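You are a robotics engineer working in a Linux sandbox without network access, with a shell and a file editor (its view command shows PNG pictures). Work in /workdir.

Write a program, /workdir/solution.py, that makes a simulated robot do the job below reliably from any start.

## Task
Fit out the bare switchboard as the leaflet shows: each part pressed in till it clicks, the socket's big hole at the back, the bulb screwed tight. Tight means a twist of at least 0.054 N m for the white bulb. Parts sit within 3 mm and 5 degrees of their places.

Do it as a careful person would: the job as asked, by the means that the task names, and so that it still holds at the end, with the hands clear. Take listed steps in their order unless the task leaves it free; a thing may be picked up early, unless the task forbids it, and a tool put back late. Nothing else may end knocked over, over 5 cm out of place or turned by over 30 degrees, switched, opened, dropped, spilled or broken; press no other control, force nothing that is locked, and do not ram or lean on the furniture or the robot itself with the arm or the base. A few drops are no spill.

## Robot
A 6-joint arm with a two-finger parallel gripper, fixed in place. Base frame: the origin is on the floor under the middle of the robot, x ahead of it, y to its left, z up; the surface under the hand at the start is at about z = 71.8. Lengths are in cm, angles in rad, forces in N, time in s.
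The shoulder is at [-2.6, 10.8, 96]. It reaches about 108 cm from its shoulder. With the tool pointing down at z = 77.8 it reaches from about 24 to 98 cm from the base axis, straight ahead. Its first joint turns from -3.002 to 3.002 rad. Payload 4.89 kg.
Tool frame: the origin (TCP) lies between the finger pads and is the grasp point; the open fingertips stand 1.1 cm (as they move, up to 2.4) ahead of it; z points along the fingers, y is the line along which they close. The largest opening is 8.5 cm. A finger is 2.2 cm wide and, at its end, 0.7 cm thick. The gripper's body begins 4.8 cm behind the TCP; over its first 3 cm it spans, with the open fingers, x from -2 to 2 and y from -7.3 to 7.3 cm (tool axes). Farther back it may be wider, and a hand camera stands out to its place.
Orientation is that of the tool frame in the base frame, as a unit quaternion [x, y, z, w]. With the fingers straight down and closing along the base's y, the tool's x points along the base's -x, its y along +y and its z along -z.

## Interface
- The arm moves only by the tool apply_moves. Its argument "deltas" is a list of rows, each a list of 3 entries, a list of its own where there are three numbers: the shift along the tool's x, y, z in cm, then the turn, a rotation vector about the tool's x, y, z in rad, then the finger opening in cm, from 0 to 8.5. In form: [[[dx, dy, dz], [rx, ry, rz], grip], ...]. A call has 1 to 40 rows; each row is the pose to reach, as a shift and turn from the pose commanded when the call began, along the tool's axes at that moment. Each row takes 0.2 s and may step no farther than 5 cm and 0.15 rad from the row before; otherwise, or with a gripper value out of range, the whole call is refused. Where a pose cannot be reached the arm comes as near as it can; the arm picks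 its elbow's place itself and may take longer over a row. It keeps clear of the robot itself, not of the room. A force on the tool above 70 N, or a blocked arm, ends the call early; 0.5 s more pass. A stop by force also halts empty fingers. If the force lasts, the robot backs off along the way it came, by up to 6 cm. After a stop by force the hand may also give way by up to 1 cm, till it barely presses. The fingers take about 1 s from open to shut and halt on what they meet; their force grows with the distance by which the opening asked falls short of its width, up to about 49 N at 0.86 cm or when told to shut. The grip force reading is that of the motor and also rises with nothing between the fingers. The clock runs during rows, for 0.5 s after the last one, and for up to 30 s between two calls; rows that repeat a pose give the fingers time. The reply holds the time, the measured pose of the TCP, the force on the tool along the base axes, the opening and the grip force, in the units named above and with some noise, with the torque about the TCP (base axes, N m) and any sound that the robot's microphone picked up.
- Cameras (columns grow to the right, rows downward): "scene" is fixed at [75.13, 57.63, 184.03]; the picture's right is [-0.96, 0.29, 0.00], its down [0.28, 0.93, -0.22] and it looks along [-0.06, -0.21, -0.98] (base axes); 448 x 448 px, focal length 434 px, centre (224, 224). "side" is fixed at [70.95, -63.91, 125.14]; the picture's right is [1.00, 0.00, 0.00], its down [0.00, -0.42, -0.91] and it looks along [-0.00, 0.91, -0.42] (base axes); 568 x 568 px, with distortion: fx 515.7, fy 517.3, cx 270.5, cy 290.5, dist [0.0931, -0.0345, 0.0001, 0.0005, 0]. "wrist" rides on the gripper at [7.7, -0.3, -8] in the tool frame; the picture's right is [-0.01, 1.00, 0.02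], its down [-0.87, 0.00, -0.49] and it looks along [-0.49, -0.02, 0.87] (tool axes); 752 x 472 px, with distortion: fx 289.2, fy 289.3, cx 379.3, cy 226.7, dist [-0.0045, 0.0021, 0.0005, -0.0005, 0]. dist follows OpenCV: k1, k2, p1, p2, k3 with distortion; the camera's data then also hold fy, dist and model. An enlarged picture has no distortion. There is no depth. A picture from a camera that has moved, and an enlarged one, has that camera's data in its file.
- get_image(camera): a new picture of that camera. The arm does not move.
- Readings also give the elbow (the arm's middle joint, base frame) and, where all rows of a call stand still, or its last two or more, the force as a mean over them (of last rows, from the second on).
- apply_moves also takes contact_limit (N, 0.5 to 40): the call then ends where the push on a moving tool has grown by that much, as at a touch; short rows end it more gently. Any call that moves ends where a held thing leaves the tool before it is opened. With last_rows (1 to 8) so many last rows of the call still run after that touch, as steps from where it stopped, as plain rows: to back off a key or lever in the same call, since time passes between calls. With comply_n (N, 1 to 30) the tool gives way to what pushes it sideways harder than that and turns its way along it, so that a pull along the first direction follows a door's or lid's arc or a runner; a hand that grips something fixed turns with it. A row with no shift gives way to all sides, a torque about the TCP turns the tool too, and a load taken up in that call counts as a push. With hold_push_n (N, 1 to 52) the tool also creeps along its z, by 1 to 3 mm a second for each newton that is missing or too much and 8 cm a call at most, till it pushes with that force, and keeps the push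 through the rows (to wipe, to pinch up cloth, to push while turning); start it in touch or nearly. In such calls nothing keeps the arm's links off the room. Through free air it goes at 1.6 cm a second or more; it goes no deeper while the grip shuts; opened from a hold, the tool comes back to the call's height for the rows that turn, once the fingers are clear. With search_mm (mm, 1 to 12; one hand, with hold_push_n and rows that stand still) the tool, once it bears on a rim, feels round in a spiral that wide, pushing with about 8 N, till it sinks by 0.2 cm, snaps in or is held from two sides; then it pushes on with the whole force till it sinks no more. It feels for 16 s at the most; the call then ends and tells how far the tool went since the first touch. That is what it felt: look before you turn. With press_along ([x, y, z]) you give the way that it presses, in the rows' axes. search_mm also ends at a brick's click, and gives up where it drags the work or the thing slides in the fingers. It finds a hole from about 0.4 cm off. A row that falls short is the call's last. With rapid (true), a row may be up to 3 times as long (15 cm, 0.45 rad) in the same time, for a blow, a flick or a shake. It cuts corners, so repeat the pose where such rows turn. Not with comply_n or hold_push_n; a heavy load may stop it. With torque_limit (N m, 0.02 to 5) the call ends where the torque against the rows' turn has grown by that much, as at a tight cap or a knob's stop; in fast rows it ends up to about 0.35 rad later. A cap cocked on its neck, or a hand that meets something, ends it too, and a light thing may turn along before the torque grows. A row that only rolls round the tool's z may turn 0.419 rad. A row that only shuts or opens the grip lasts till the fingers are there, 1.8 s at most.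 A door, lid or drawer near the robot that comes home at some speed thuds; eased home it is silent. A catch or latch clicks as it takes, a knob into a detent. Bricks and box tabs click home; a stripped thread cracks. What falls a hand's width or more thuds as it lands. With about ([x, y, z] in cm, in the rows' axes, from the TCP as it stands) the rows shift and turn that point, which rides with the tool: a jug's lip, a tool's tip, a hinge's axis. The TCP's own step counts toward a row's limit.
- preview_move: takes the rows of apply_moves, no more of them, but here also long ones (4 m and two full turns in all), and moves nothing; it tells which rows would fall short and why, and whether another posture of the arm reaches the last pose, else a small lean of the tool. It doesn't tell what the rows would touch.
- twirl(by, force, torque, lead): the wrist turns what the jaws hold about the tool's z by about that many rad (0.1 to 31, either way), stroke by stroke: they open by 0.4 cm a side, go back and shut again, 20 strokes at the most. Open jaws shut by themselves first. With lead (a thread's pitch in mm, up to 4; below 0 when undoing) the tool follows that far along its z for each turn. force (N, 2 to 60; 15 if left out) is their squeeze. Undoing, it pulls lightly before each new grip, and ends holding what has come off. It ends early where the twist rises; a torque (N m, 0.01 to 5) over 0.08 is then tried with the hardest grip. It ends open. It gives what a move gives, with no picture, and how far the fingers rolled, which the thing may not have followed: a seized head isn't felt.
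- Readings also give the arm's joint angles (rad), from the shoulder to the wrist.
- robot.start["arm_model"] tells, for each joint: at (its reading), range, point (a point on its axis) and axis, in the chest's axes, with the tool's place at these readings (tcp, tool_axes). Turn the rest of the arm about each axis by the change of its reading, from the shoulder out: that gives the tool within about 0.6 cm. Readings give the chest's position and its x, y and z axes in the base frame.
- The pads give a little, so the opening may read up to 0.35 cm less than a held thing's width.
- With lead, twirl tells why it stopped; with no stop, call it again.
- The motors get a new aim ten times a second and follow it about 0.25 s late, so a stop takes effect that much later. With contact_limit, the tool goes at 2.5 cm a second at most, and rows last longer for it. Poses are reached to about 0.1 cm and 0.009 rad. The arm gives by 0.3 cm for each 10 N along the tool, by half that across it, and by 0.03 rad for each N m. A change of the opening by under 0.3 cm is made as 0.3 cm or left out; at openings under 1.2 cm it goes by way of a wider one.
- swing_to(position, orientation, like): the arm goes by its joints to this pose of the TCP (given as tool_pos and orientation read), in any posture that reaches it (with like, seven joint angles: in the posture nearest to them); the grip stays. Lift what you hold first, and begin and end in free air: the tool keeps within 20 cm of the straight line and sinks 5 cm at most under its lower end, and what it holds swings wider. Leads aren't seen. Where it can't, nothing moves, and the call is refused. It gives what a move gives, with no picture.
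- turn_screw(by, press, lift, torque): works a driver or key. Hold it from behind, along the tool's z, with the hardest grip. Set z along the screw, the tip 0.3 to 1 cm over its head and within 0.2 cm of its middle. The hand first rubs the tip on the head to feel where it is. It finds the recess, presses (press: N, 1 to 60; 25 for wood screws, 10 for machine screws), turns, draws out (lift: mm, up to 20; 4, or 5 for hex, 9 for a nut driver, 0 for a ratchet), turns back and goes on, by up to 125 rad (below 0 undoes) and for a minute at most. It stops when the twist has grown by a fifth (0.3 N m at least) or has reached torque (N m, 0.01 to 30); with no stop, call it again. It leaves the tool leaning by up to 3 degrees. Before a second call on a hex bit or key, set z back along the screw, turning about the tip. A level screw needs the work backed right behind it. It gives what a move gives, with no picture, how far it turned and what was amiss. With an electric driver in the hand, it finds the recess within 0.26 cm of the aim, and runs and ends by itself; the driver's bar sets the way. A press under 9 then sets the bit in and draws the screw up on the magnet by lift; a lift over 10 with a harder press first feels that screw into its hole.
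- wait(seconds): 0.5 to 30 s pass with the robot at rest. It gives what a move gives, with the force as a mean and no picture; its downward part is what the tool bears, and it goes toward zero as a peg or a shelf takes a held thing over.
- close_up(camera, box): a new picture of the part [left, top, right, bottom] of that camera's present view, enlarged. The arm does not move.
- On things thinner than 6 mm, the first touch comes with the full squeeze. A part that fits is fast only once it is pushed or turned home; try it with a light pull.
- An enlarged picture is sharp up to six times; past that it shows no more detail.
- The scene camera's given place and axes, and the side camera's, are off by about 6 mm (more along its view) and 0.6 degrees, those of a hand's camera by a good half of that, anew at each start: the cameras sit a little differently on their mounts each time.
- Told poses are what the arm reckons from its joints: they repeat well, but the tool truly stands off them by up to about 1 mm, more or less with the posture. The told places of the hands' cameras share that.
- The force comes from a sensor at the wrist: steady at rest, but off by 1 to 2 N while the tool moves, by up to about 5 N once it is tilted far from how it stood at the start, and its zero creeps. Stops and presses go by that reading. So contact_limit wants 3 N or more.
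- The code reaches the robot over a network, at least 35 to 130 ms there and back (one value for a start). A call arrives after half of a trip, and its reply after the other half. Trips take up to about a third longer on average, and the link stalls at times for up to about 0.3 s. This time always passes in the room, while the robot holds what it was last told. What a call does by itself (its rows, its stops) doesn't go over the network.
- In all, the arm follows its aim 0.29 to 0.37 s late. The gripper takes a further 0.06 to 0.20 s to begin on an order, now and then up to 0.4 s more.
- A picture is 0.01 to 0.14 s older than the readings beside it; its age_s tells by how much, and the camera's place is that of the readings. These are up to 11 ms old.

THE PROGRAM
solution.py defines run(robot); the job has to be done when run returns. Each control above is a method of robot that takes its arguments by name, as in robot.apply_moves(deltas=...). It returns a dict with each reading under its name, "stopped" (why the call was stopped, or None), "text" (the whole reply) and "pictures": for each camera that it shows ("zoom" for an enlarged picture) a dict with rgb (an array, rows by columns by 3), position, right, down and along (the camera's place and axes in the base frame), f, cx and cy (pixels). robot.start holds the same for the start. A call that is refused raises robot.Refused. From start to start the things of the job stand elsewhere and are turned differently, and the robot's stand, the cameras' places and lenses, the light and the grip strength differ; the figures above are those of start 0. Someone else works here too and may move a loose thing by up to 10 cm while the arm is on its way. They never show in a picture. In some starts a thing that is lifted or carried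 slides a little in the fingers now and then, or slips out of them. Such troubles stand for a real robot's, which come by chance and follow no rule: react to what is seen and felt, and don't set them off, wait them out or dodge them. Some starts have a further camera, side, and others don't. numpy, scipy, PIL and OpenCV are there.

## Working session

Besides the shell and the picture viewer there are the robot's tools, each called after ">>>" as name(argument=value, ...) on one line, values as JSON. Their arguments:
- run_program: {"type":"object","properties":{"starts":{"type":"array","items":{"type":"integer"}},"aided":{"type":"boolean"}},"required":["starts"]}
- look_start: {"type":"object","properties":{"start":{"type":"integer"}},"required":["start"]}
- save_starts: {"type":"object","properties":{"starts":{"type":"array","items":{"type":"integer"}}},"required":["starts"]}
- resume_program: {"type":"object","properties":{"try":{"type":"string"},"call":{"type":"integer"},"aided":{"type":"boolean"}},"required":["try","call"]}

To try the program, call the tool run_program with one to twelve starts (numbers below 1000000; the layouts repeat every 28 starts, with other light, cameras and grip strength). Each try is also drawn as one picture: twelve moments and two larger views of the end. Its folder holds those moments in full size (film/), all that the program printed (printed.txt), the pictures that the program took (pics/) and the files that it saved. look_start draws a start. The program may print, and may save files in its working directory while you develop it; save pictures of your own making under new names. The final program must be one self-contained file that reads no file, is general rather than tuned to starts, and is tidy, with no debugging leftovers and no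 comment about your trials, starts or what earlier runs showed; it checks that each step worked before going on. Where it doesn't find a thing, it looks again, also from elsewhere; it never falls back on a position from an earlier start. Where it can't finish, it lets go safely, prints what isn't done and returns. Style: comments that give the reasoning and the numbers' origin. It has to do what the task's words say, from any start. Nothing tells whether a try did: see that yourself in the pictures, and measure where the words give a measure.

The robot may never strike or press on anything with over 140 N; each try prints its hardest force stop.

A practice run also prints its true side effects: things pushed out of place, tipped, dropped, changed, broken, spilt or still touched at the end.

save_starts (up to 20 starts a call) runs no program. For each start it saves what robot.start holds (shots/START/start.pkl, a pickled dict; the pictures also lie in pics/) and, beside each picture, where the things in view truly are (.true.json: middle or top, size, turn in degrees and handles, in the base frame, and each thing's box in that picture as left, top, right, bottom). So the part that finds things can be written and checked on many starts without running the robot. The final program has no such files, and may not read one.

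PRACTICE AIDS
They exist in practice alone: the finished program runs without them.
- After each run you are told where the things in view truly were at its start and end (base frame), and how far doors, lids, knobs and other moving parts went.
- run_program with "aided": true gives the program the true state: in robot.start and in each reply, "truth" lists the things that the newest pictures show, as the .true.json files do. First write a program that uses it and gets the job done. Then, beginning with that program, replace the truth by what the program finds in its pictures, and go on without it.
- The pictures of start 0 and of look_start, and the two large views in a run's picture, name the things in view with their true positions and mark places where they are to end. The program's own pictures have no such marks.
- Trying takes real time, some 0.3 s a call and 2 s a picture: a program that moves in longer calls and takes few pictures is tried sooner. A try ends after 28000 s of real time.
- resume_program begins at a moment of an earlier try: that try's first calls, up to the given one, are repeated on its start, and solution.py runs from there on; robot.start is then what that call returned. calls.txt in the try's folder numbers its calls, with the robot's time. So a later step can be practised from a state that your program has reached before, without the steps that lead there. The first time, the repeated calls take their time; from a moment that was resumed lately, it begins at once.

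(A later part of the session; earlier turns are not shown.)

View /workdir/v/a.png

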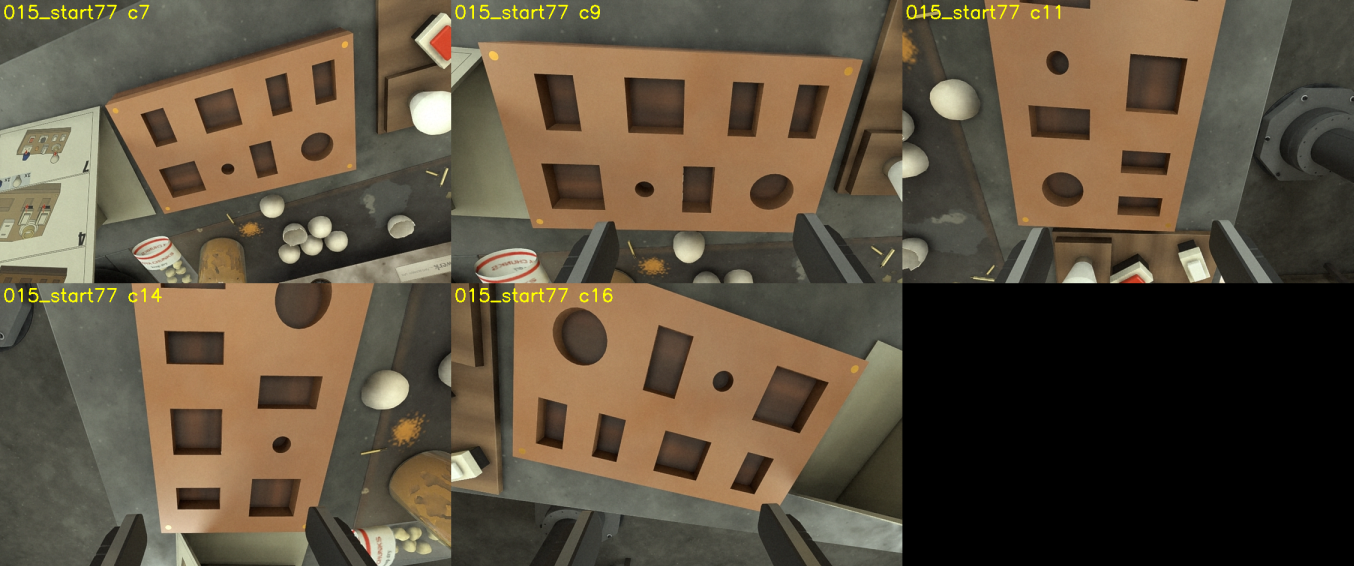

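```bash
cd /workdir; wc -l src/*.py; cat src/50_bench.py
```

```text
    86 src/00_head.py
    42 src/01_note.py
   111 src/10_shape.py
   154 src/20_parts.py
   205 src/30_vision.py
   102 src/32_find.py
   183 src/34_spot.py
   141 src/40_arm.py
    49 src/42_eyes.py
    53 src/45_ground.py
   346 src/50_bench.py
   133 src/60_plan.py
   500 src/70_job.py
    15 src/99_dev.py
  2120 total
# ------------------------------------------------------------------ the workplace


class Trouble(Exception):
    """A step did not work as planned."""


class NoWay(Trouble):
    """A move was not begun, as it has no room."""


class Lost(Trouble):
    """A thing was sought everywhere, in vain."""


class Bench:
    """What is known of the workplace, how it is found out, and how to get about in it."""

    def __init__(self, robot):
        self.arm = Arm(robot)
        self.eyes = Eyes(robot, self.arm)
        self.table, self.scale = ROUGH_TABLE, 1.0
        self.board = self.tray = self.leaflet = None
        self.loose, self.clutter = [], []  # Parts lying about; places of things that are no parts, such as eggshells
        self.picked = []  # places where parts have lain, so nothing else stands there
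        self.fitted = []  # Parts, posed in the board's frame
        self.held = None  # a Part, posed in the tool frame

    # ---- the map

    def on_board(self, place):
        return apply(self.board, np.multiply(place, self.scale))

    def bearing(self, point):
        return heading(point - self.arm.base)

    def inward(self, point):
        return unit((self.arm.base - point) * [1, 1, 0])

    @property
    def assembly(self):
        return board_shape(self.scale, len(self.fitted))

    def board_solids(self):
        return [apply(self.board, corners) for corners in self.assembly.solids]

    def tray_solids(self):
        return [] if self.tray is None else [apply(self.tray, corners * self.scale) for _, corners in TRAY_SOLIDS]

    def ground(self, without=None, with_board=True):
        solids = self.leaflet + self.tray_solids() + (self.board_solids() if with_board else [])
        solids += [rod(1.6, -1.8, 1.3, n=8) + place for place in self.clutter]
        solids += [apply(part.pose, corners) for part in self.loose if part is not without for corners in part.shape.solids]
        known = [circle(45, 0) + self.arm.base, self.on_board(oblong(34, 22, 0))] + self.tray_solids()
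        known += [circle(5, 0) + place for place in self.picked + [part.middle for part in self.loose]]
        middle = self.board[:3, 3] + 20 * self.inward(self.board[:3, 3])
        return Ground(np.r_[middle[:2], self.table], solids, np.vstack(known))

    # ---- getting about

    def room(self, ground, T, heights=None):
        """The height to spare under the hand, its load and the arm; by default with a wide berth to the sides."""
        points = np.vstack(hand_points(round(float(np.clip(self.arm.width, 0, WIDE_OPEN)), 1)))[::3]
        if self.held:
            points = np.vstack([points, apply(self.held.pose, self.held.shape.corners)])
        heights = ground.roomy if heights is None else heights
        return min(ground.gaps(apply(T, points), heights).min(), ground.arm_gap(self.arm.links(T)))

    def route(self, goal):
        """Rows to the goal: straight if that is clear, else up, across and down, as low as will do."""
        arm, ground, start = self.arm, self.ground(), self.arm.aim

        def clear(rows):
            return all(arm.joints(T, least_bend=0.15) is not None and self.room(ground, T) > 1.5 for T in rows)

        def passable(T):
            return arm.joints(T, least_bend=0.15) is not None and self.room(ground, T, ground.tight) > 0

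        step = 2.2 if self.held else arm.ROW_SHIFT  # a part that slips out at speed tumbles far
        rows = arm.line(start, goal, step)
        if clear([start] + rows):
            return rows
        for lift, back in sorted(itertools.product((0, 2, 4, 7, 11, 16, 24), (0, 2, 6, 14, 25)), key=sum):
            level = max(start[2, 3], goal[2, 3]) + lift
            a, b = (shifted(T, Z * (level - T[2, 3]) + back * self.inward(T[:3, 3])) for T in (start, goal))
            up, across, down = arm.line(start, a, 2.2), arm.line(a, b, step), arm.line(b, goal, 2)
            if clear([a] + across) and all(passable(T) for T in up + down[:-1]):
                return up + across + down
        raise NoWay("no clear way there")

    def travel(self, goal):
        stopped = self.arm.follow(self.route(goal) + [goal] * 2)
        if stopped:
            raise Trouble(f"stopped on the way: {stopped}")
        self.arm.tare()

    def go_to_any(self, poses):
        ground = self.ground()
        for T in poses:
            if self.arm.joints(T) is not None and self.room(ground, T) > 2:
                with contextlib.suppress(NoWay):
                    return self.travel(T)
        raise NoWay("no place to look from")

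    def look(self, point, radius, side=0.0, yaw=0.0):
        """Move to where the point is in clear view, and take its picture."""
        distance = max(20, radius / np.tan(self.eyes.field_half))
        self.go_to_any(self.eyes.vantage(point, distance + more, self.bearing(point) + yaw, lean, side)
                       for more in (0, 6, 14) for lean in (0.1, 0.25, 0.4, 0.6))
        return self.zoom(point, radius)

    def zoom(self, point, radius):
        view = self.eyes.zoom(point, radius)
        for corners in self.held.shape.solids if self.held else ():
            view.cover(apply(self.eyes.tool(view) @ self.held.pose, rounded(corners, 0.08)))
        return view

    # ---- finding the large things

    def look_round(self):
        """Find the board and the leaflet from afar, measure board and camera from near, then find the tray."""
        start = self.arm.pose[:3, 3]
        for swing in (0, 0.5, -0.6):  # the arm may hide the board from the scene camera
            if swing:
                self.stand_back(self.bearing(start) + swing)
            scene = self.eyes.scene()
            share, self.board, self.scale = find_board(scene, scene.on_level(scene.centre, self.table + BOARD_HEIGHT), 50, SIZES)
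            if share > 0.62:
                break
        front, leaflet = self.locate_leaflet()
        for _ in range(4):
            if self.calibrate():
                break
        else:
            raise Trouble("the switchboard was not found")
        front.pose = front.told @ self.eyes.mount
        self.place_leaflet(front, leaflet, 6)
        self.locate_tray()

    def stand_back(self, bearing):
        """Look out over the counter from its front edge, higher than anything on it. The way there is an arc,
        since a straight one would fold the arm back against its mast."""
        def post(angle, lean):
            R = turn(Z * angle)
            return pose(R @ DOWN @ turn(-Y * lean), np.r_[(self.arm.base + 52 * R[:, 0])[:2], self.table + 35])

        first = self.bearing(self.arm.aim[:3, 3])
        angles = np.linspace(first, bearing, 1 + int(abs(bearing - first) / 0.35), endpoint=False)
        posts = [self.arm.aim] + [post(angle, 0) for angle in angles] + [post(bearing, 0.55)] * 2
        self.arm.follow([T for a, b in zip(posts, posts[1:]) for T in self.arm.line(a, b)])

    def beside_board(self, swing):
        """The point on the table that lies so many rad round the robot from the board."""
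        return self.arm.base + turn(Z * swing) @ (np.r_[self.board[:2, 3], self.table] - self.arm.base)

    def locate_leaflet(self):
        """The leaflet is the one tall thing near the work. Returns a view of it, and its place."""
        for swing in (-0.4, 0.4, -0.7, -0.15):
            self.stand_back(self.bearing(self.beside_board(swing)))
            view = self.eyes.wide()
            place = self.place_leaflet(view, self.beside_board(swing), 30)
            if place is not None:
                return view, place
        raise Trouble("the leaflet was not found")

    def place_leaflet(self, view, near, radius):
        share, T, scale = find_leaflet([view], np.r_[near[:2], self.table], radius)
        note("leaflet", share, T[:3, 3], heading(T[:, 0]), scale)
        if share < 0.52:
            return None
        self.leaflet = [apply(T, corners * scale) for corners in (LEAFLET_BULK, LEAFLET_FOOT)]
        return T[:3, 3]

    def calibrate(self):
        """Measure the board's pose and size and the camera's mount from five views with the wrist turned
        different ways. False if they disagree, as when the board was moved meanwhile."""
        self.eyes.mount = np.eye(4)
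        views, found = [self.look(self.board[:3, 3], 16)], []
        share, board, scale = find_board(views[0], np.r_[self.board[:2, 3], self.table + BOARD_HEIGHT], 16, SIZES)
        note("board", share, board[:3, 3], scale)
        if share < 0.5:
            return False
        # One view can't tell size from distance, so the table's rough height settles both for now.
        eye = views[0].eye
        farther = (eye[2] - self.table) / (eye[2] - board[2, 3] + BOARD_HEIGHT * scale)
        middle, scale = eye + (board[:3, 3] - eye) * farther, round(scale * farther, 3)
        self.board, self.scale = levelled(pose(board[:3, :3], middle)), scale
        for yaw in (None, 0.3, 1.9, -1.3, -2.6):
            if yaw is not None:
                self.go_to_any(self.eyes.vantage(middle + back * self.inward(middle), distance, self.bearing(middle) + yaw)
                               for distance in (19, 24, 30) for back in (0, 3, 6, 9, 13, 18))
                views.append(self.eyes.zoom(middle, 12))
            T = fit_pose(board_shape(scale), self.board, views[-1:], (1.5, 1, 0.6, 0.3, 0.15), slack=(0.02, 0.02, 0.1, 2, 2, 1))
            found.append(Edges(board_shape(scale), T, views[-1], 0.2))

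        def unpack(x):
            return shifted(turned(self.board, Z * x[0], middle), x[1:4]), pose(turn(x[4:7]), x[7:10]), 1 + x[10]

        def misfit(x, spread):
            T, mount, growth = unpack(x)
            errors = np.concatenate([e.errors(T, e.view.told @ mount, growth) for e in found]) / spread
            weights = np.concatenate([20 * e.strength * e.length / max(100, e.length.sum()) for e in found])
            # The mount is told to be off by about 0.35 cm and 0.007 rad.
            return np.r_[np.sign(errors) * np.sqrt(weights * np.log1p(errors ** 2)), x[4:7] / 0.007, x[7:10] / 0.35]

        x = np.zeros(11)
        for spread in (0.5, 0.1, 0.02):
            x = least_squares(misfit, x, args=(spread,)).x
        board, mount, growth = unpack(x)
        agreed = [(abs(e.errors(board, e.view.told @ mount, growth)) < 0.1) @ e.length / max(40, e.length.sum()) for e in found]
        note("calibration", x, np.array(agreed))
        if min(agreed) < 0.5:
            return False
        self.board, self.scale = board, round(scale * growth, 4)
        self.eyes.cast = np.median(np.vstack([view.greys() for view in views]), 0)  # the counter round it is grey
        self.table = board[2, 3] - BOARD_HEIGHT * self.scale
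        # With the tool always down, the views can't tell the camera's height on it from the board's: a touch can.
        error = self.feel_board()
        note("touch", error)
        if abs(error) > 1.3:
            return False
        self.board, self.table = shifted(board, Z * error), self.table + error
        self.eyes.mount = shifted(mount, -error * self.eyes.bracket[2, :3])
        return edge_share(board_shape(self.scale), self.board, [self.look(middle, 10)], 0.1) > 0.6

    def feel_board(self):
        """How much higher than thought the board's top is, felt with shut fingers between its rows of holes."""
        arm, spot = self.arm, self.on_board((-1, -0.5, 0))
        yaw = self.bearing(spot) + wrap(2 * (heading(self.board[:, 0]) - self.bearing(spot) - np.pi / 2)) / 2
        arm.opening = 0.0
        leans = [turn(Z * yaw) @ DOWN @ turn(-Y * lean) for lean in (0, 0.15, 0.3, 0.5)]
        self.go_to_any(pose(R, spot + height * Z - tip_reach(0) * R[:, 2]) for height in (3, 5) for R in leans)
        arm.stay(3)
        arm.move(shifted(arm.aim, Z * (spot[2] + 1.2 + tip_reach(0) - arm.aim[2, 3])), 0.5, contact_limit=4)
        arm.move(shifted(arm.aim, -2.8 * Z), 0.15, contact_limit=4)
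        tips = apply(arm.pose, oblong(PAD_WIDTH, 1, tip_reach(0)))[:, 2].min()
        arm.move(shifted(arm.pose, 5 * Z + self.inward(spot)), 2)
        arm.jaws(WIDE_OPEN)
        return tips - spot[2]

    def locate_tray(self):
        """Seek the tray on either side of the board, and confirm it in a view of its own."""
        for swing in (0.4, -0.4, 0.7, 0.0):
            tray = pose(place=self.beside_board(swing) + 6 * self.inward(self.beside_board(swing)))
            for shown, radius in ((20, 24), (15, 8)):
                view = self.look(tray[:3, 3], shown)
                view.cover(self.on_board(box(26.6, 16.6, -3.6, 0)))
                share, tray = find_tray(view, np.r_[tray[:2, 3], self.table], radius, self.scale)
                note("tray", share, tray[:3, 3], heading(tray[:, 0]))
            if share > 0.5:
                self.tray = levelled(tray, self.table)
                return
        raise Trouble("the tray with the parts was not found")

    def check_board(self, *views):
        """Whether the views show the board still about where it was. If so, its pose is brought up to date."""
        share, seen = max((fit_board(views, self.board, self.assembly, reaches + (0.25, 0.15, 0.08), ON_TABLE)
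                           for reaches in ((), (0.9, 0.6, 0.4))), key=lambda item: item[0])
        note("    board", share, (seen - self.board)[:3, 3])
        if share > 0.55:
            self.board = levelled(seen, self.board[2, 3])
        return share > 0.55

    def require_board(self):
        view = self.zoom(self.arm.pose[:3, 3], 15)
        if not self.check_board(view):
            raise Trouble("the switchboard is no longer where it was")
        return view

    def locate_board(self):
        """Make sure of the board's place from above; someone may have moved it."""
        for shown, side in ((13, 0), (13, 0.3), (20, -0.3), (13, 0), (13, 0.3)):
            view = self.look(self.board[:3, 3], shown, side)
            if self.check_board(view):
                return
            share, seen, _ = find_board(view, self.board[:3, 3], shown + 3, [self.scale], len(self.fitted))
            note("    board sought", share, seen[:3, 3])
            if share > 0.45:
                self.board = levelled(seen, self.board[2, 3])
        raise Trouble("the switchboard was not found again")

    # ---- finding the parts

    def wanted(self):
        return [name for name, _ in STEPS[len(self.fitted):]]

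    def inspect(self, point, radius, lost=None):
        """Look at a spot from the left and the right, and bring the map of it up to date. Returns the parts seen."""
        views = [self.look(point, radius, side) for side in (0.35, -0.35)]
        support = Ground(np.r_[point[:2], self.table], self.tray_solids() + self.board_solids(), circle(200, 0))
        sockets = np.vstack([apply(self.tray, RACK_HOLES * self.scale), self.on_board([seat for _, seat in STEPS])])
        others = [(self.assembly, self.board), (Shape(TRAY_SOLIDS, (), self.scale, 3), shifted(self.tray, -0.1 * Z))]
        spotter = Spotter(views, support, sockets, others, self.scale)

        def covered(place):
            return norm((place - point)[:2]) < 1.6 * radius - 1 and spotter.shows(place, 2.5)

        kept = [part for part in self.loose if not covered(part.middle)]
        known = kept + [part.at(self.board @ part.pose) for part in self.fitted]
        spotter.others += obstacles(kept)
        found, strange = spotter.parts(sorted(set(self.wanted())), point, 1.6 * radius,
                                       [part for part in self.loose if covered(part.middle)], known, lost)
        self.loose = found + [part for part in kept if all(other.distance(part.middle) > 0 for other in found)]
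        strange += [place for place in self.clutter if not covered(place) and all(part.distance(place) > 1 for part in found)]
        self.clutter = [place for place in strange if place[2] < self.board[2, 3]]  # none lies on the board
        note("    seen", [(p.name, round(float(p.score), 2), round(np.degrees(tilt(p.pose)))) for p in found], len(strange))
        return found

    def search(self, middle, enough, lost=None, spots=14):
        """Inspect spots ever farther round middle, till enough is found. The spots overlap by a part's size."""
        inward = self.inward(middle)
        offsets = grid((0, 1, -1, 2, -2), (0, 1, -1, 2, -2)) @ [19 * np.cross(Z, inward), 12 * inward]
        for offset in sorted(offsets, key=norm)[:spots]:
            spot = np.r_[(middle + offset)[:2], self.table + 2]
            if not enough() and 40 < norm((spot - self.arm.base)[:2]) < 108:
                with contextlib.suppress(NoWay):
                    self.inspect(spot, 11, lost)

    def survey(self):
        def all_seen():
            seen = [part.name for part in self.loose]
            return all(seen.count(name) >= self.wanted().count(name) for name in self.wanted())
        self.search(self.tray[:3, 3], all_seen, spots=9)

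    def find(self, name, last_seen):
        """A part of this name, freshly measured from near. If it is not where it was, seek it round there."""
        def candidates(parts):
            return sorted((part for part in parts if part.name == name), key=lambda part: norm(part.middle - last_seen))

        for sweep in range(4):
            for _ in range(3):
                for part in candidates(self.loose)[:1]:
                    seen = candidates(self.inspect(part.middle, 7 + 1.5 * sweep, name if sweep else None))
                    if seen and norm(seen[0].middle - part.middle) < 6:
                        return seen[0]
                    self.loose, last_seen = [other for other in self.loose if other is not part], part.middle
            if sweep < 3:
                print(f"Looking for the {name}.")
                self.locate_board()
                if sweep:
                    self.locate_tray()
                    self.loose = []
                self.search((last_seen, self.tray[:3, 3], self.board[:3, 3])[sweep], lambda: candidates(self.loose), name)
        raise Lost(f"the {name} is nowhere to be seen")
```

```bash
cd /workdir; cat src/70_job.py
```

```text
# ------------------------------------------------------------------ the job


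class Job(Bench):
    """The handling of the parts."""

    PUSHES = (20, 30, 40, 52)  # push fits take 5 to 45 N; the push is raised only till the click
    TWIST = 0.075  # N m: well over the 0.054 asked for, and under the 0.08 from which twirl grips its hardest
    THREAD = 0.4  # how far over its seat the bulb meets the thread
    SEAT_LEAN, REST_LEAN = 3.5, 1.0  # cost for each rad that the tool leans when it fits a part, or sets it down

    def __init__(self, robot):
        super().__init__(robot)
        self.last_seen = None  # where the part that is to be fitted next was last
        self.slid = np.zeros(3)  # how far the robot itself has moved the board

    # ---- where parts go

    def seats(self, part):
        """The Targets at which the part looks the same in its seat. Pushed 6 mm in, it stays there by itself."""
        turns = part.kind["folds"] or 24
        home = self.board @ pose(place=np.multiply(STEPS[len(self.fitted)][1], self.scale))
        slack = 0 if part.name == "bulb" else part.kind["depth"] * self.scale - 0.6
        return [Target(home @ pose(turn(Z * 2 * np.pi * i / turns)), 0, slack) for i in range(turns)]

    def nearest_seat(self, part):
        seat = min((target.pose for target in self.seats(part)), key=lambda T: norm(T[:3, 0] - part.pose[:3, 0]))
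        if part.kind["folds"] == 0:
            return pose(turn_onto(part.pose[:3, 2], Z) @ part.pose[:3, :3], seat[:3, 3])
        return seat

    def free_spots(self, part, ground):
        """(place, cost) of the freest spots on the tray. A hand that leans far has more room beside an edge,
        so two of those follow at a higher cost, unless the part can roll."""
        spots = apply(self.tray, grid(np.arange(-14, 14.1, 1), np.arange(-9.8, 10, 0.7), [TRAY_TOP]) * self.scale)
        gaps = ground.gaps(spots[:, None, None] + [circle(radius, 0) for radius in np.arange(0, 6.1, 0.5)], ground.exact)
        free, flat = (np.cumprod(good.all(2), 1).sum(1) * 0.5 - 0.5 for good in (gaps > -0.1, abs(gaps) < 0.1))
        worth = free + 0.7 * np.minimum(flat, 4) - 0.1 * np.maximum(0, norm((spots - self.arm.base)[:, :2], axis=1) - 72)
        at_edge = worth + 8 * gaps[:, 8].clip(0).mean(1)
        chosen = []
        for order, count, extra in ((worth, 5, 0), (at_edge, 2 * bool(part.kind["folds"]), 0.3)):
            group = []
            for i in np.argsort(-order):
                if flat[i] >= 2 and free[i] > 0.8 * part.shape.radius and all(norm(spots[i] - spot) > 4.5 for spot, _ in group):
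                    group.append((spots[i], extra + 0.2 * (worth.max() - worth[i])))
            chosen += group[:count]
        return chosen

    def rests(self, part, ground, ups, slack=0.15):
        """Targets on the tray with one of these axes up. A lying part had best have its foot away from the robot."""
        targets = []
        for (spot, cost), up, yaw in itertools.product(self.free_spots(part, ground), ups, np.radians(range(0, 360, 15))):
            R = self.tray[:3, :3] @ turn(Z * yaw) @ turn_onto(up, Z)
            T = pose(R, spot - np.r_[(R @ part.shape.middle)[:2], (part.shape.corners @ R[2]).min()])
            corners = apply(T, part.shape.corners)
            feet = corners[corners[:, 2] < spot[2] + 0.05]
            if ground.gaps(feet[:, None] + circle(0.4, 0, n=4), ground.exact).max() < 0.2:
                targets.append(Target(T, 0.8 + cost + (0 if up is Z else 5 + 2 * R[:, 2] @ -self.inward(spot)), slack))
        return targets

    # ---- gripping and letting go

    def holding(self):
        return self.arm.width > 0.6 and self.arm.state["grasp_force"] > 4

    def require_hold(self):
        if not self.holding():
            raise Trouble(f"the {self.held.name} has slipped out of the fingers")

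    def last_look(self, part, view, rise=0.02):
        """The part as the hand sees it from just above; someone may have moved it while the arm was on its way."""
        others = obstacles(other for other in self.loose if other is not part) + [(self.assembly, self.board)]
        seen = part.refit([view], (0.3, 0.15, 0.1), others, slack=(0.01, 0.01, 0.03, 0.15, 0.15, rise))
        note("    last look", seen.score, seen.middle - part.middle)
        if seen.score < 0.35:
            raise Trouble(f"the {part.name} is no longer where it was")
        return seen

    def pick(self, part, plan):
        arm, grasp, part.pose = self.arm, plan.grasp, plan.frame
        arm.opening = WIDE_OPEN
        self.travel(shifted(part.pose @ grasp.pose, 4 * Z))
        seen = self.last_look(part, self.zoom(part.middle, 4.5))
        T = seen.pose @ grasp.pose
        arm.opening = plan.opening
        arm.follow([shifted(T, 4 * Z)] * 3)
        if arm.move(T, 0.5, contact_limit=5) and arm.pose[2, 3] - T[2, 3] > 0.2:
            raise Trouble(f"the hand met something over the {part.name}")
        # The glass gets a light grip of about 20 N; all else the hardest, so that it doesn't slide when pressed in.
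        arm.jaws(grasp.width - 0.35 if part.name == "bulb" else 0)
        note("    grip", grasp.width, arm.width, arm.state["grasp_force"], arm.force)
        if not self.holding() or abs(arm.width - grasp.width) > 0.45:
            arm.jaws(plan.opening)
            raise Trouble(f"the fingers did not close on the {part.name} as they should")
        self.held = seen.at(shifted(inverse(grasp.pose), (inverse(arm.pose) @ T)[:3, 3] * [1, 0, 1]))
        self.loose.remove(part)
        self.picked.append(part.middle)
        arm.rise(1.6, 0.5)
        arm.rise(2.4, 1.0)
        self.require_hold()

    def measure_held(self):
        """See how the part sits in the fingers. It can slide along the pads and turn about the closing axis."""
        self.require_hold()
        held = self.held
        view = self.eyes.zoom(apply(self.arm.pose, held.middle), held.shape.radius + 0.8)
        tool = self.eyes.tool(view)

        def fit(slack, x=0.0, z=0.0, pitch=0.0):
            guess = tool @ shifted(turned(held.pose, Y * pitch, 1.6 * Z), (x, 0, z))
            T = fit_pose(held.shape, guess, [view], (0.4, 0.25, 0.15, 0.08, 0.05), slack=slack, axes=tool[:3, :3])
            part = held.at(inverse(tool) @ T)
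            # Of fits that the edges bear out equally, the one that asks for the least sliding is the likeliest.
            part.score = (edge_share(held.shape, T, [view], 0.05, least=1.5 * held.shape.radius)
                          - 0.1 * norm(part.middle - held.middle) - 0.3 * norm(turn_vector(part.pose @ inverse(held.pose))))
            return part

        # One view hardly tells pitch and distance, so these are kept as they were unless the part has plainly slid.
        best = fit(slack=(0.01, 0.01, 0.02, 0.08, 0.1, 0.06))
        first = best.score  # DEV
        if best.score < 0.6 or norm((best.middle - held.middle)[::2]) > 0.13:
            loose = (0.01, 0.05, 0.02, 0.4, 0.1, 0.4)
            down = -unit(tool[2, [0, 2]])
            slid = ranked([fit((0.01, 0.01, 0.02, 0.15, 0.1, 0.15), *down * far) for far in (0.2, 0.4, 0.7, 1.0)]
                          + [fit(loose, *start) for start in grid((-0.6, 0, 0.6), (-0.6, 0, 0.6), (-0.3, 0, 0.3))])[0]
            best = slid if slid.score > best.score + (0.1 if best.score < 0.6 else -0.02) else best
        note("    held", first, best.score, best.middle - held.middle, np.degrees(turn_vector(best.pose @ inverse(held.pose))).round(1))
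        if best.score > 0.3:
            self.held = best

    def let_go(self):
        """Open just enough, and rise. The part is noted as lying where the hand left it."""
        arm, part = self.arm, self.held.at(self.arm.pose @ self.held.pose)
        arm.ease()
        arm.jaws(arm.width + 0.7)
        self.held, self.last_seen = None, part.middle
        self.loose.append(part)
        arm.rise(2, 0.7)
        arm.rise(3)
        return part

    def set_down(self):
        """Put the held part on the tray, upright if this grip allows, so that it can be gripped anew."""
        self.measure_held()
        ground, hold = self.ground(), inverse(self.held.pose)
        for ups, slack in (([Z] * (self.held.name != "bulb") + flanks(self.held.name), 0.15), ([-hold[:3, 2]], 2.0)):
            _, target = Planner(self.arm, ground).place(hold, self.arm.width, self.rests(self.held, ground, ups, slack), self.REST_LEAN)
            if target:
                break
        else:
            raise Trouble(f"there is no way to set the {self.held.name} down")
        self.travel(shifted(target.pose @ hold, 4 * Z))
        self.measure_held()
        self.arm.move(shifted(target.pose @ inverse(self.held.pose), 0.6 * Z), 0.5, contact_limit=5)
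        if not self.arm.state["stopped"]:
            self.arm.move(shifted(self.arm.aim, -1.4 * Z), 0.12, contact_limit=3.5)
        note("    set down", (inverse(target.pose) @ self.arm.pose @ self.held.pose)[:3, 3], np.degrees(tilt(target.pose)), np.degrees(lean(self.arm.pose)))
        self.let_go()

    # ---- fitting

    def push_home(self, height):
        """Push ever harder till the click. height() tells how far the part still stands over its seat."""
        clicks = self.arm.clicks
        for force in self.PUSHES:
            self.arm.push(force, relieve=True)
            note("    push", force, height(), self.arm.force, self.arm.state["stopped"])
            if self.arm.clicks > clicks or self.held and height() < -0.15:  # home, or sliding in the fingers
                break
        self.arm.ease()

    def insert(self):
        """Bring the held part into its seat, and press it home if the fingers have room to follow it."""
        arm, name, depth = self.arm, self.held.name, self.held.kind["depth"] * self.scale
        self.measure_held()
        ground = self.ground()
        _, target = Planner(arm, ground).place(inverse(self.held.pose), arm.width, self.seats(self.held), self.SEAT_LEAN)
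        if target is None:
            return self.set_down()
        seat = inverse(self.board) @ target.pose
        self.travel(shifted(target.pose @ inverse(self.held.pose), 4 * Z))

        def aim():
            """Part and board are measured from one posture, so the errors of the arm and the mount cancel."""
            self.measure_held()
            self.require_board()
            return self.board @ seat @ inverse(self.held.pose)

        def height():
            return arm.pose[2, 3] - home[2, 3]

        for _ in range(3):
            home = aim()
            if arm.move(shifted(home, (depth + 0.3) * Z), 0.5, contact_limit=5):
                raise Trouble(f"the {name} met something on its way to the seat")
            arm.stay()
            arm.tare()
            arm.move(shifted(home, (arm.aim - arm.pose)[:3, 3] * [0.5, 0.5, 0]), 0.2, contact_limit=5)
            self.require_hold()
            note("    touch", height(), (arm.pose - home)[:2, 3], np.degrees(lean(home)))
            # On the rim it doesn't yield to a push at all; where it only binds in the hole, it sinks on.
            entered = max(depth - 0.3, height() - 0.08)
            if height() > entered:
                arm.push(9)
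                note("    light push", height())
            if height() > entered:
                arm.push(10, search_mm=3)
                entered = max(depth - 0.3, entered - 0.12)
                note("    search", height(), (arm.pose - home)[:2, 3], arm.state["stopped"])
            self.require_hold()
            if height() < min(entered, depth):
                break
            arm.ease()
            arm.rise(1.5, 0.7)
            arm.stay()
        else:
            raise Trouble(f"the {name} does not enter its seat")
        short = -ground.hand_gap(home, arm.width)
        if name == "bulb":
            if height() > self.THREAD + 0.25:
                arm.push(6)
        elif short < 0.1:
            self.push_home(height)
        else:
            arm.push(12)
        return self.let_go()

    def over_seat(self, part, seat, z, opening, axis=None, leans=(0,), sweep=(0,)):
        """Go over a part that stands in its seat. Returns the tool pose with the fingertips at z of the seated part."""
        planner = Planner(self.arm, self.ground(part))
        yaws = np.radians(range(0, 360, 15)) if axis is None else heading(axis) + np.array([-0.5, 0.5]) * np.pi
        tools = [seat @ pose(turn(Z * yaw) @ DOWN @ turn(Y * angle), z * Z) @ pose(place=-tip_reach(opening) * Z)
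                 for yaw in yaws for angle in leans]

        def cost(T):
            blocked = sum(planner.ground.hand_gap(T @ pose(turn(Z * roll)), opening) < -0.2 for roll in sweep)
            return planner.strain(T) + 3 * lean(T) + 10 * blocked

        T = min(tools, key=cost)
        if cost(T) >= 10 * (len(sweep) // 2 + 1):
            raise Trouble(f"the hand can't get at the {part.name} in its seat")
        on_board = inverse(self.board) @ T
        self.arm.opening = opening
        self.travel(shifted(T, 4 * Z))
        self.arm.stay()
        self.last_look(part, self.require_board(), rise=0.3)
        return self.board @ on_board

    def press(self, part, seat):
        """Press a part that stands in its seat home with the fingertips."""
        arm, (axis, opening, z) = self.arm, part.kind["press"]
        home = self.over_seat(part, seat, z * self.scale, opening * self.scale, axis, leans=(0, 0.15, -0.15))
        arm.move(shifted(home, 2 * Z), 0.5, contact_limit=5)
        arm.move(home, 0.25, contact_limit=5)
        self.push_home(lambda: arm.pose[2, 3] - home[2, 3])
        note("    pressed", arm.opening, arm.width)
        if opening:  # the push folds the pads inward by 2 mm each; pinching a rocker, they would pull the part out again
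            arm.jaws(arm.opening + 1)
        arm.rise(1, 0.5)
        arm.rise(3)
        arm.jaws(5)

    def press_popped(self):
        """Press each part in again that was heard to come out of its catch; the topmost one takes any under it along."""
        for _ in range(3):
            if self.arm.pops:
                covered = [GOES_ON.get(part.name) for part in self.fitted] + ["bulb"]
                place = self.arm.pops[0]
                parts = [part.at(self.board @ part.pose) for part in self.fitted if part.name not in covered]
                for part in sorted(parts, key=lambda part: norm((part.middle - place)[:2]))[:1]:
                    self.press(part, part.pose)
                self.arm.pops = [other for other in self.arm.pops if other is not place]

    def screw(self, part):
        """Screw in the bulb that stands in its holder. True once it stays put against the twist asked for."""
        arm, (_, width, middle, _) = self.arm, part.kind["grips"][0]
        opening = width * self.scale + 1.8
        z = (middle[2] - 1.1) * self.scale
        home = self.over_seat(part, self.nearest_seat(part), z, opening, sweep=np.arange(-2, 2.1, 0.5))
        if arm.move(shifted(home, self.THREAD * Z), 0.5, contact_limit=5):
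            raise Trouble("the hand met something over the bulb")
        tight = False
        for _ in range(6):
            reply = arm.call("twirl", by=10, force=20, torque=self.TWIST, lead=2.5)
            note("    twirl", reply["stopped"], reply["fingers rolled"], (arm.pose - home)[:3, 3])
            tight = "torque asked" in (reply["stopped"] or "") and reply["fingers rolled"] < 0.15
            if tight:
                break
        arm.jaws(opening)
        arm.rise(5.5, 1.0)
        return tight

    def seated(self, part):
        """Whether two fresh views show the part in its seat, to within 2 mm and 3 degrees."""
        seat = inverse(self.board) @ self.nearest_seat(part)
        self.arm.opening = WIDE_OPEN
        views = [self.look(part.middle, 7, side) for side in (0.35, -0.35)]
        if not self.check_board(*views):
            self.locate_board()
            views = [self.look(apply(self.board @ seat, part.shape.middle), 7, side) for side in (0.35, -0.35)]
        others = [(self.assembly, self.board)]
        seen = ranked([part.at(shifted(self.board @ seat, up * Z)).refit(views, (0.3, 0.15, 0.1), others, slack=(0.01, 0.01, 0.05, 1, 1, 1))
                       for up in (0, 0.4, 0.8)])[0]
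        off = inverse(self.board @ seat) @ seen.pose
        note("    seated", seen.score, off[:3, 3], turn_vector(off))
        part.pose = seen.pose
        return seen.score > 0.4 and norm(apply(off, part.shape.middle) - part.shape.middle) < 0.22 and tilt(off) < 0.05

    # ---- moving the board

    def slide_board(self, way):
        """Slide the board by the wall between two empty front holes, or else by a part fitted there."""
        arm, planner = self.arm, Planner(self.arm, self.ground())
        if len(self.fitted) < 6:
            width = 3.46 * self.scale
            tools = [self.board @ pose(turn(Z * yaw) @ DOWN @ turn(Y * angle), np.multiply((-2.35, -4, -1.1), self.scale))
                     @ pose(place=-tip_reach(width) * Z) for yaw in (np.pi / 2, -np.pi / 2) for angle in (0, 0.2, -0.2, 0.4, -0.4)]
            handles = [(2 * lean(T), T, width) for T in tools]
        else:
            part = self.fitted[5:7][-1]
            tools = [(self.board @ part.pose @ grasp.pose, grasp) for grasp in grasps(part.name, self.scale) if lean(grasp.pose) < 0.7]
            handles = [(2 * lean(T) + grasp.cost, T, grasp.width) for T, grasp in tools if planner.ground.hand_gap(T, grasp.width + 0.8) > 0.1]
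        cost, T, width = min(((cost + planner.strain(T) + planner.strain(shifted(T, way)), T, width) for cost, T, width in handles),
                             key=lambda item: item[0], default=(np.inf, None, 0))
        if cost == np.inf:
            raise NoWay("the switchboard can't be gripped")
        handle = inverse(self.board) @ T
        arm.opening = width + 0.8
        self.travel(shifted(T, 4 * Z))
        self.require_board()
        if arm.move(self.board @ handle, 0.5, contact_limit=5):
            raise Trouble("the hand met something over the switchboard")
        arm.jaws(0)
        start = arm.pose[:3, 3]
        arm.move(shifted(arm.aim, way), 0.4, contact_limit=25)
        note("    slid", way, arm.pose[:3, 3] - start, arm.force, arm.state["stopped"])
        arm.follow([shifted(arm.aim, (arm.pose - arm.aim)[:3, 3])] * 2)  # let the arm unwind before the fingers open
        moved = (arm.pose[:3, 3] - start) * [1, 1, 0]
        self.board, self.slid = shifted(self.board, moved), self.slid + moved
        arm.jaws(width + 0.8)
        arm.rise(5, 1.0)
        self.locate_board()

    def bring_within_reach(self):
        """The bulb can only be screwed from straight above. If a seat is too far for that, draw the board nearer
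        by the shortest way that brushes nothing."""
        tops = self.on_board([(x, y, 12.5 if name == "bulb" else 8) for name, (x, y, _) in STEPS[len(self.fitted):]])

        def within(way, bend):
            return all(self.arm.joints(pose(DOWN, top + way), least_bend=bend) is not None for top in tops)

        if within(0, 0.25):
            return
        ground, ways = self.ground(with_board=False), []
        rim = self.on_board([point for point, _, _ in along_outline(oblong(26.6, 16.6, 0.2 - BOARD_HEIGHT), 0.5)])
        for angle in np.radians(range(-50, 51, 10)):
            direction = turn(Z * angle) @ self.inward(self.board[:3, 3])
            way = next((direction * far for far in np.arange(1, 22, 0.5) if within(direction * far, 0.38)), None)
            if way is not None:
                brushed = sum((ground.gaps(rim + way * share, ground.tight) < 0).sum() for share in (0.33, 0.67, 1))
                ways.append((norm(way) + 0.3 * brushed, way))
        if not ways:
            raise Trouble("the switchboard is out of reach")
        self.slide_board(min(ways, key=lambda item: item[0])[1])

    # ---- the steps

    def make_room(self, part):
        """No grasp is free: set the nearest neighbour aside that can be gripped."""
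        for other in sorted(self.loose, key=lambda other: norm(other.middle - part.middle))[1:4]:
            ground = self.ground(other)
            targets = [target for target in self.rests(other, ground, [Z] + flanks(other.name)) if norm(target.pose[:3, 3] - part.middle) > 9]
            plan = Planner(self.arm, ground).plan(other, targets, self.REST_LEAN)
            if plan and norm(other.middle - part.middle) < 9:
                self.pick(other, plan)
                self.clutter.append(other.middle)  # so that it isn't put back there
                self.set_down()
                self.last_seen = part.middle
                return
        raise Trouble(f"there is no way to grip the {part.name}")

    def choose(self, part):
        """(Plan, whether it leads straight to the seat). A part that lies awkwardly is first stood up on the tray."""
        ground = self.ground(part)
        planner = Planner(self.arm, ground)
        # The bulb's cap finds the wide bore at any lean of the tool, and the bulb doesn't stand safely by itself.
        direct = planner.plan(part, self.seats(part), self.REST_LEAN if part.name == "bulb" else self.SEAT_LEAN)
        if direct and (tilt(part.pose) < 0.6 or part.name == "bulb"):
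            return direct, True
        if part.name == "bulb" or tilt(part.pose) < 0.3:
            goals, ups = self.seats(part), flanks(part.name) if part.name == "bulb" else [Z]
        else:
            goals, ups = self.rests(part, ground, [Z]), flanks(part.name)
            detour = planner.plan(part, goals, self.REST_LEAN, direct.cost if direct else 7.5)
            if detour or direct:
                return detour or direct, not detour
        # It can't be brought to any of these goals from where it is: put it first in a place and way from which it can.
        between = [target.pose for target in self.rests(part, ground, ups)]
        onward = Planner(self.arm, ground, margin=0.12).plans(part, between, goals, self.REST_LEAN, 8, within=1.2)
        return planner.plan(part, [Target(plan.frame, plan.cost, 0.15) for plan in onward], self.REST_LEAN, 18), False

    def advance(self, name):
        """Take the next part one move nearer to being fitted. True once it is."""
        clicks = self.arm.clicks
        if self.held:
            part = self.insert() if self.held.name == name else self.set_down()
        else:
            self.press_popped()
            self.bring_within_reach()
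            clicks = self.arm.clicks
            self.arm.opening = WIDE_OPEN
            part = self.find(name, self.last_seen)
            self.last_seen, off = part.middle, inverse(self.nearest_seat(part)) @ part.pose
            if norm(off[:2, 3]) > 0.4 or off[2, 3] > part.kind["depth"] * self.scale - 0.15 or norm(turn_vector(off)) > 0.2:
                plan, direct = self.choose(part)
                if plan is None and self.clutter:  # what isn't a part may be a mere stain; the hand feels its way
                    self.clutter = []
                    plan, direct = self.choose(part)
                if plan is None:
                    return self.make_room(part)
                note("    plan", direct, plan.cost, np.degrees([lean(part.pose @ plan.grasp.pose), lean(plan.target.pose @ plan.grasp.pose)]), plan.grasp.width, plan.opening)
                self.pick(part, plan)
                part = self.insert() if direct else self.set_down()
        if part is None:
            return False
        fast = self.screw(part) if name == "bulb" else True
        if name != "bulb" and self.arm.clicks == clicks:
            self.press(part, self.nearest_seat(part))
        if not (self.seated(part) and fast):
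            raise Trouble(f"the {name} is not home yet")
        self.loose.remove(part)
        self.fitted.append(part.at(inverse(self.board) @ self.nearest_seat(part)))
        return True

    def recover(self, keep):
        """Get clear after a mishap and take stock. A part still in the fingers is kept there or set down."""
        arm = self.arm
        arm.stay()
        if self.held and not self.holding():
            self.held, self.last_seen = None, arm.pose[:3, 3]
        if abs(arm.force[2]) > 8:
            arm.ease()
        arm.rise(max(0.5, self.table + 16 - arm.pose[2, 3]), 1.5)
        self.locate_board()
        if self.held and not keep:
            self.set_down()

    def fit_next(self):
        name, troubles = self.wanted()[0], 0
        self.last_seen = self.tray[:3, 3]
        note("==", name, self.arm.state["time"], time.process_time())
        mishap = False
        for _ in range(14):
            try:
                if mishap:
                    self.recover(keep=troubles % 3 > 0)
                mishap = False
                if self.advance(name):
                    return
            except Lost:
                raise
            except (Trouble, self.arm.robot.Refused) as trouble:
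                print(f"Trying again: {trouble}.")
                mishap, troubles = True, troubles + 1
        raise Trouble(f"the {name} could not be fitted")

    def put_board_back(self):
        """Slide the board back to where it stood, or as nearly as the arm reaches."""
        for share in (1, 1, 0.85, 0.7, 0.55):
            try:
                if norm(self.slid) > 2.5:
                    with contextlib.suppress(NoWay):
                        self.slide_board(-share * self.slid)
            except Trouble as trouble:
                print(f"Trying again: {trouble}.")
                self.recover(keep=False)

    def leave(self):
        """End with empty fingers, well over the work."""
        if self.held:
            self.recover(keep=False)
        self.put_board_back()
        self.press_popped()
        self.arm.rise(max(0.5, self.table + 25 - self.arm.pose[2, 3]))


def run(robot):
    job = Job(robot)
    try:
        job.look_round()
        job.survey()
        while job.wanted():
            job.fit_next()
    except (Trouble, robot.Refused) as trouble:
        print(f"Giving up: {trouble}.")
    try:
        job.leave()
    except (Trouble, robot.Refused) as trouble:
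        print(f"Could not tidy up: {trouble}.")
    print("Not fitted: " + ", ".join(job.wanted()) + "." if job.wanted() else "All parts are fitted, and the bulb is tight.")
```

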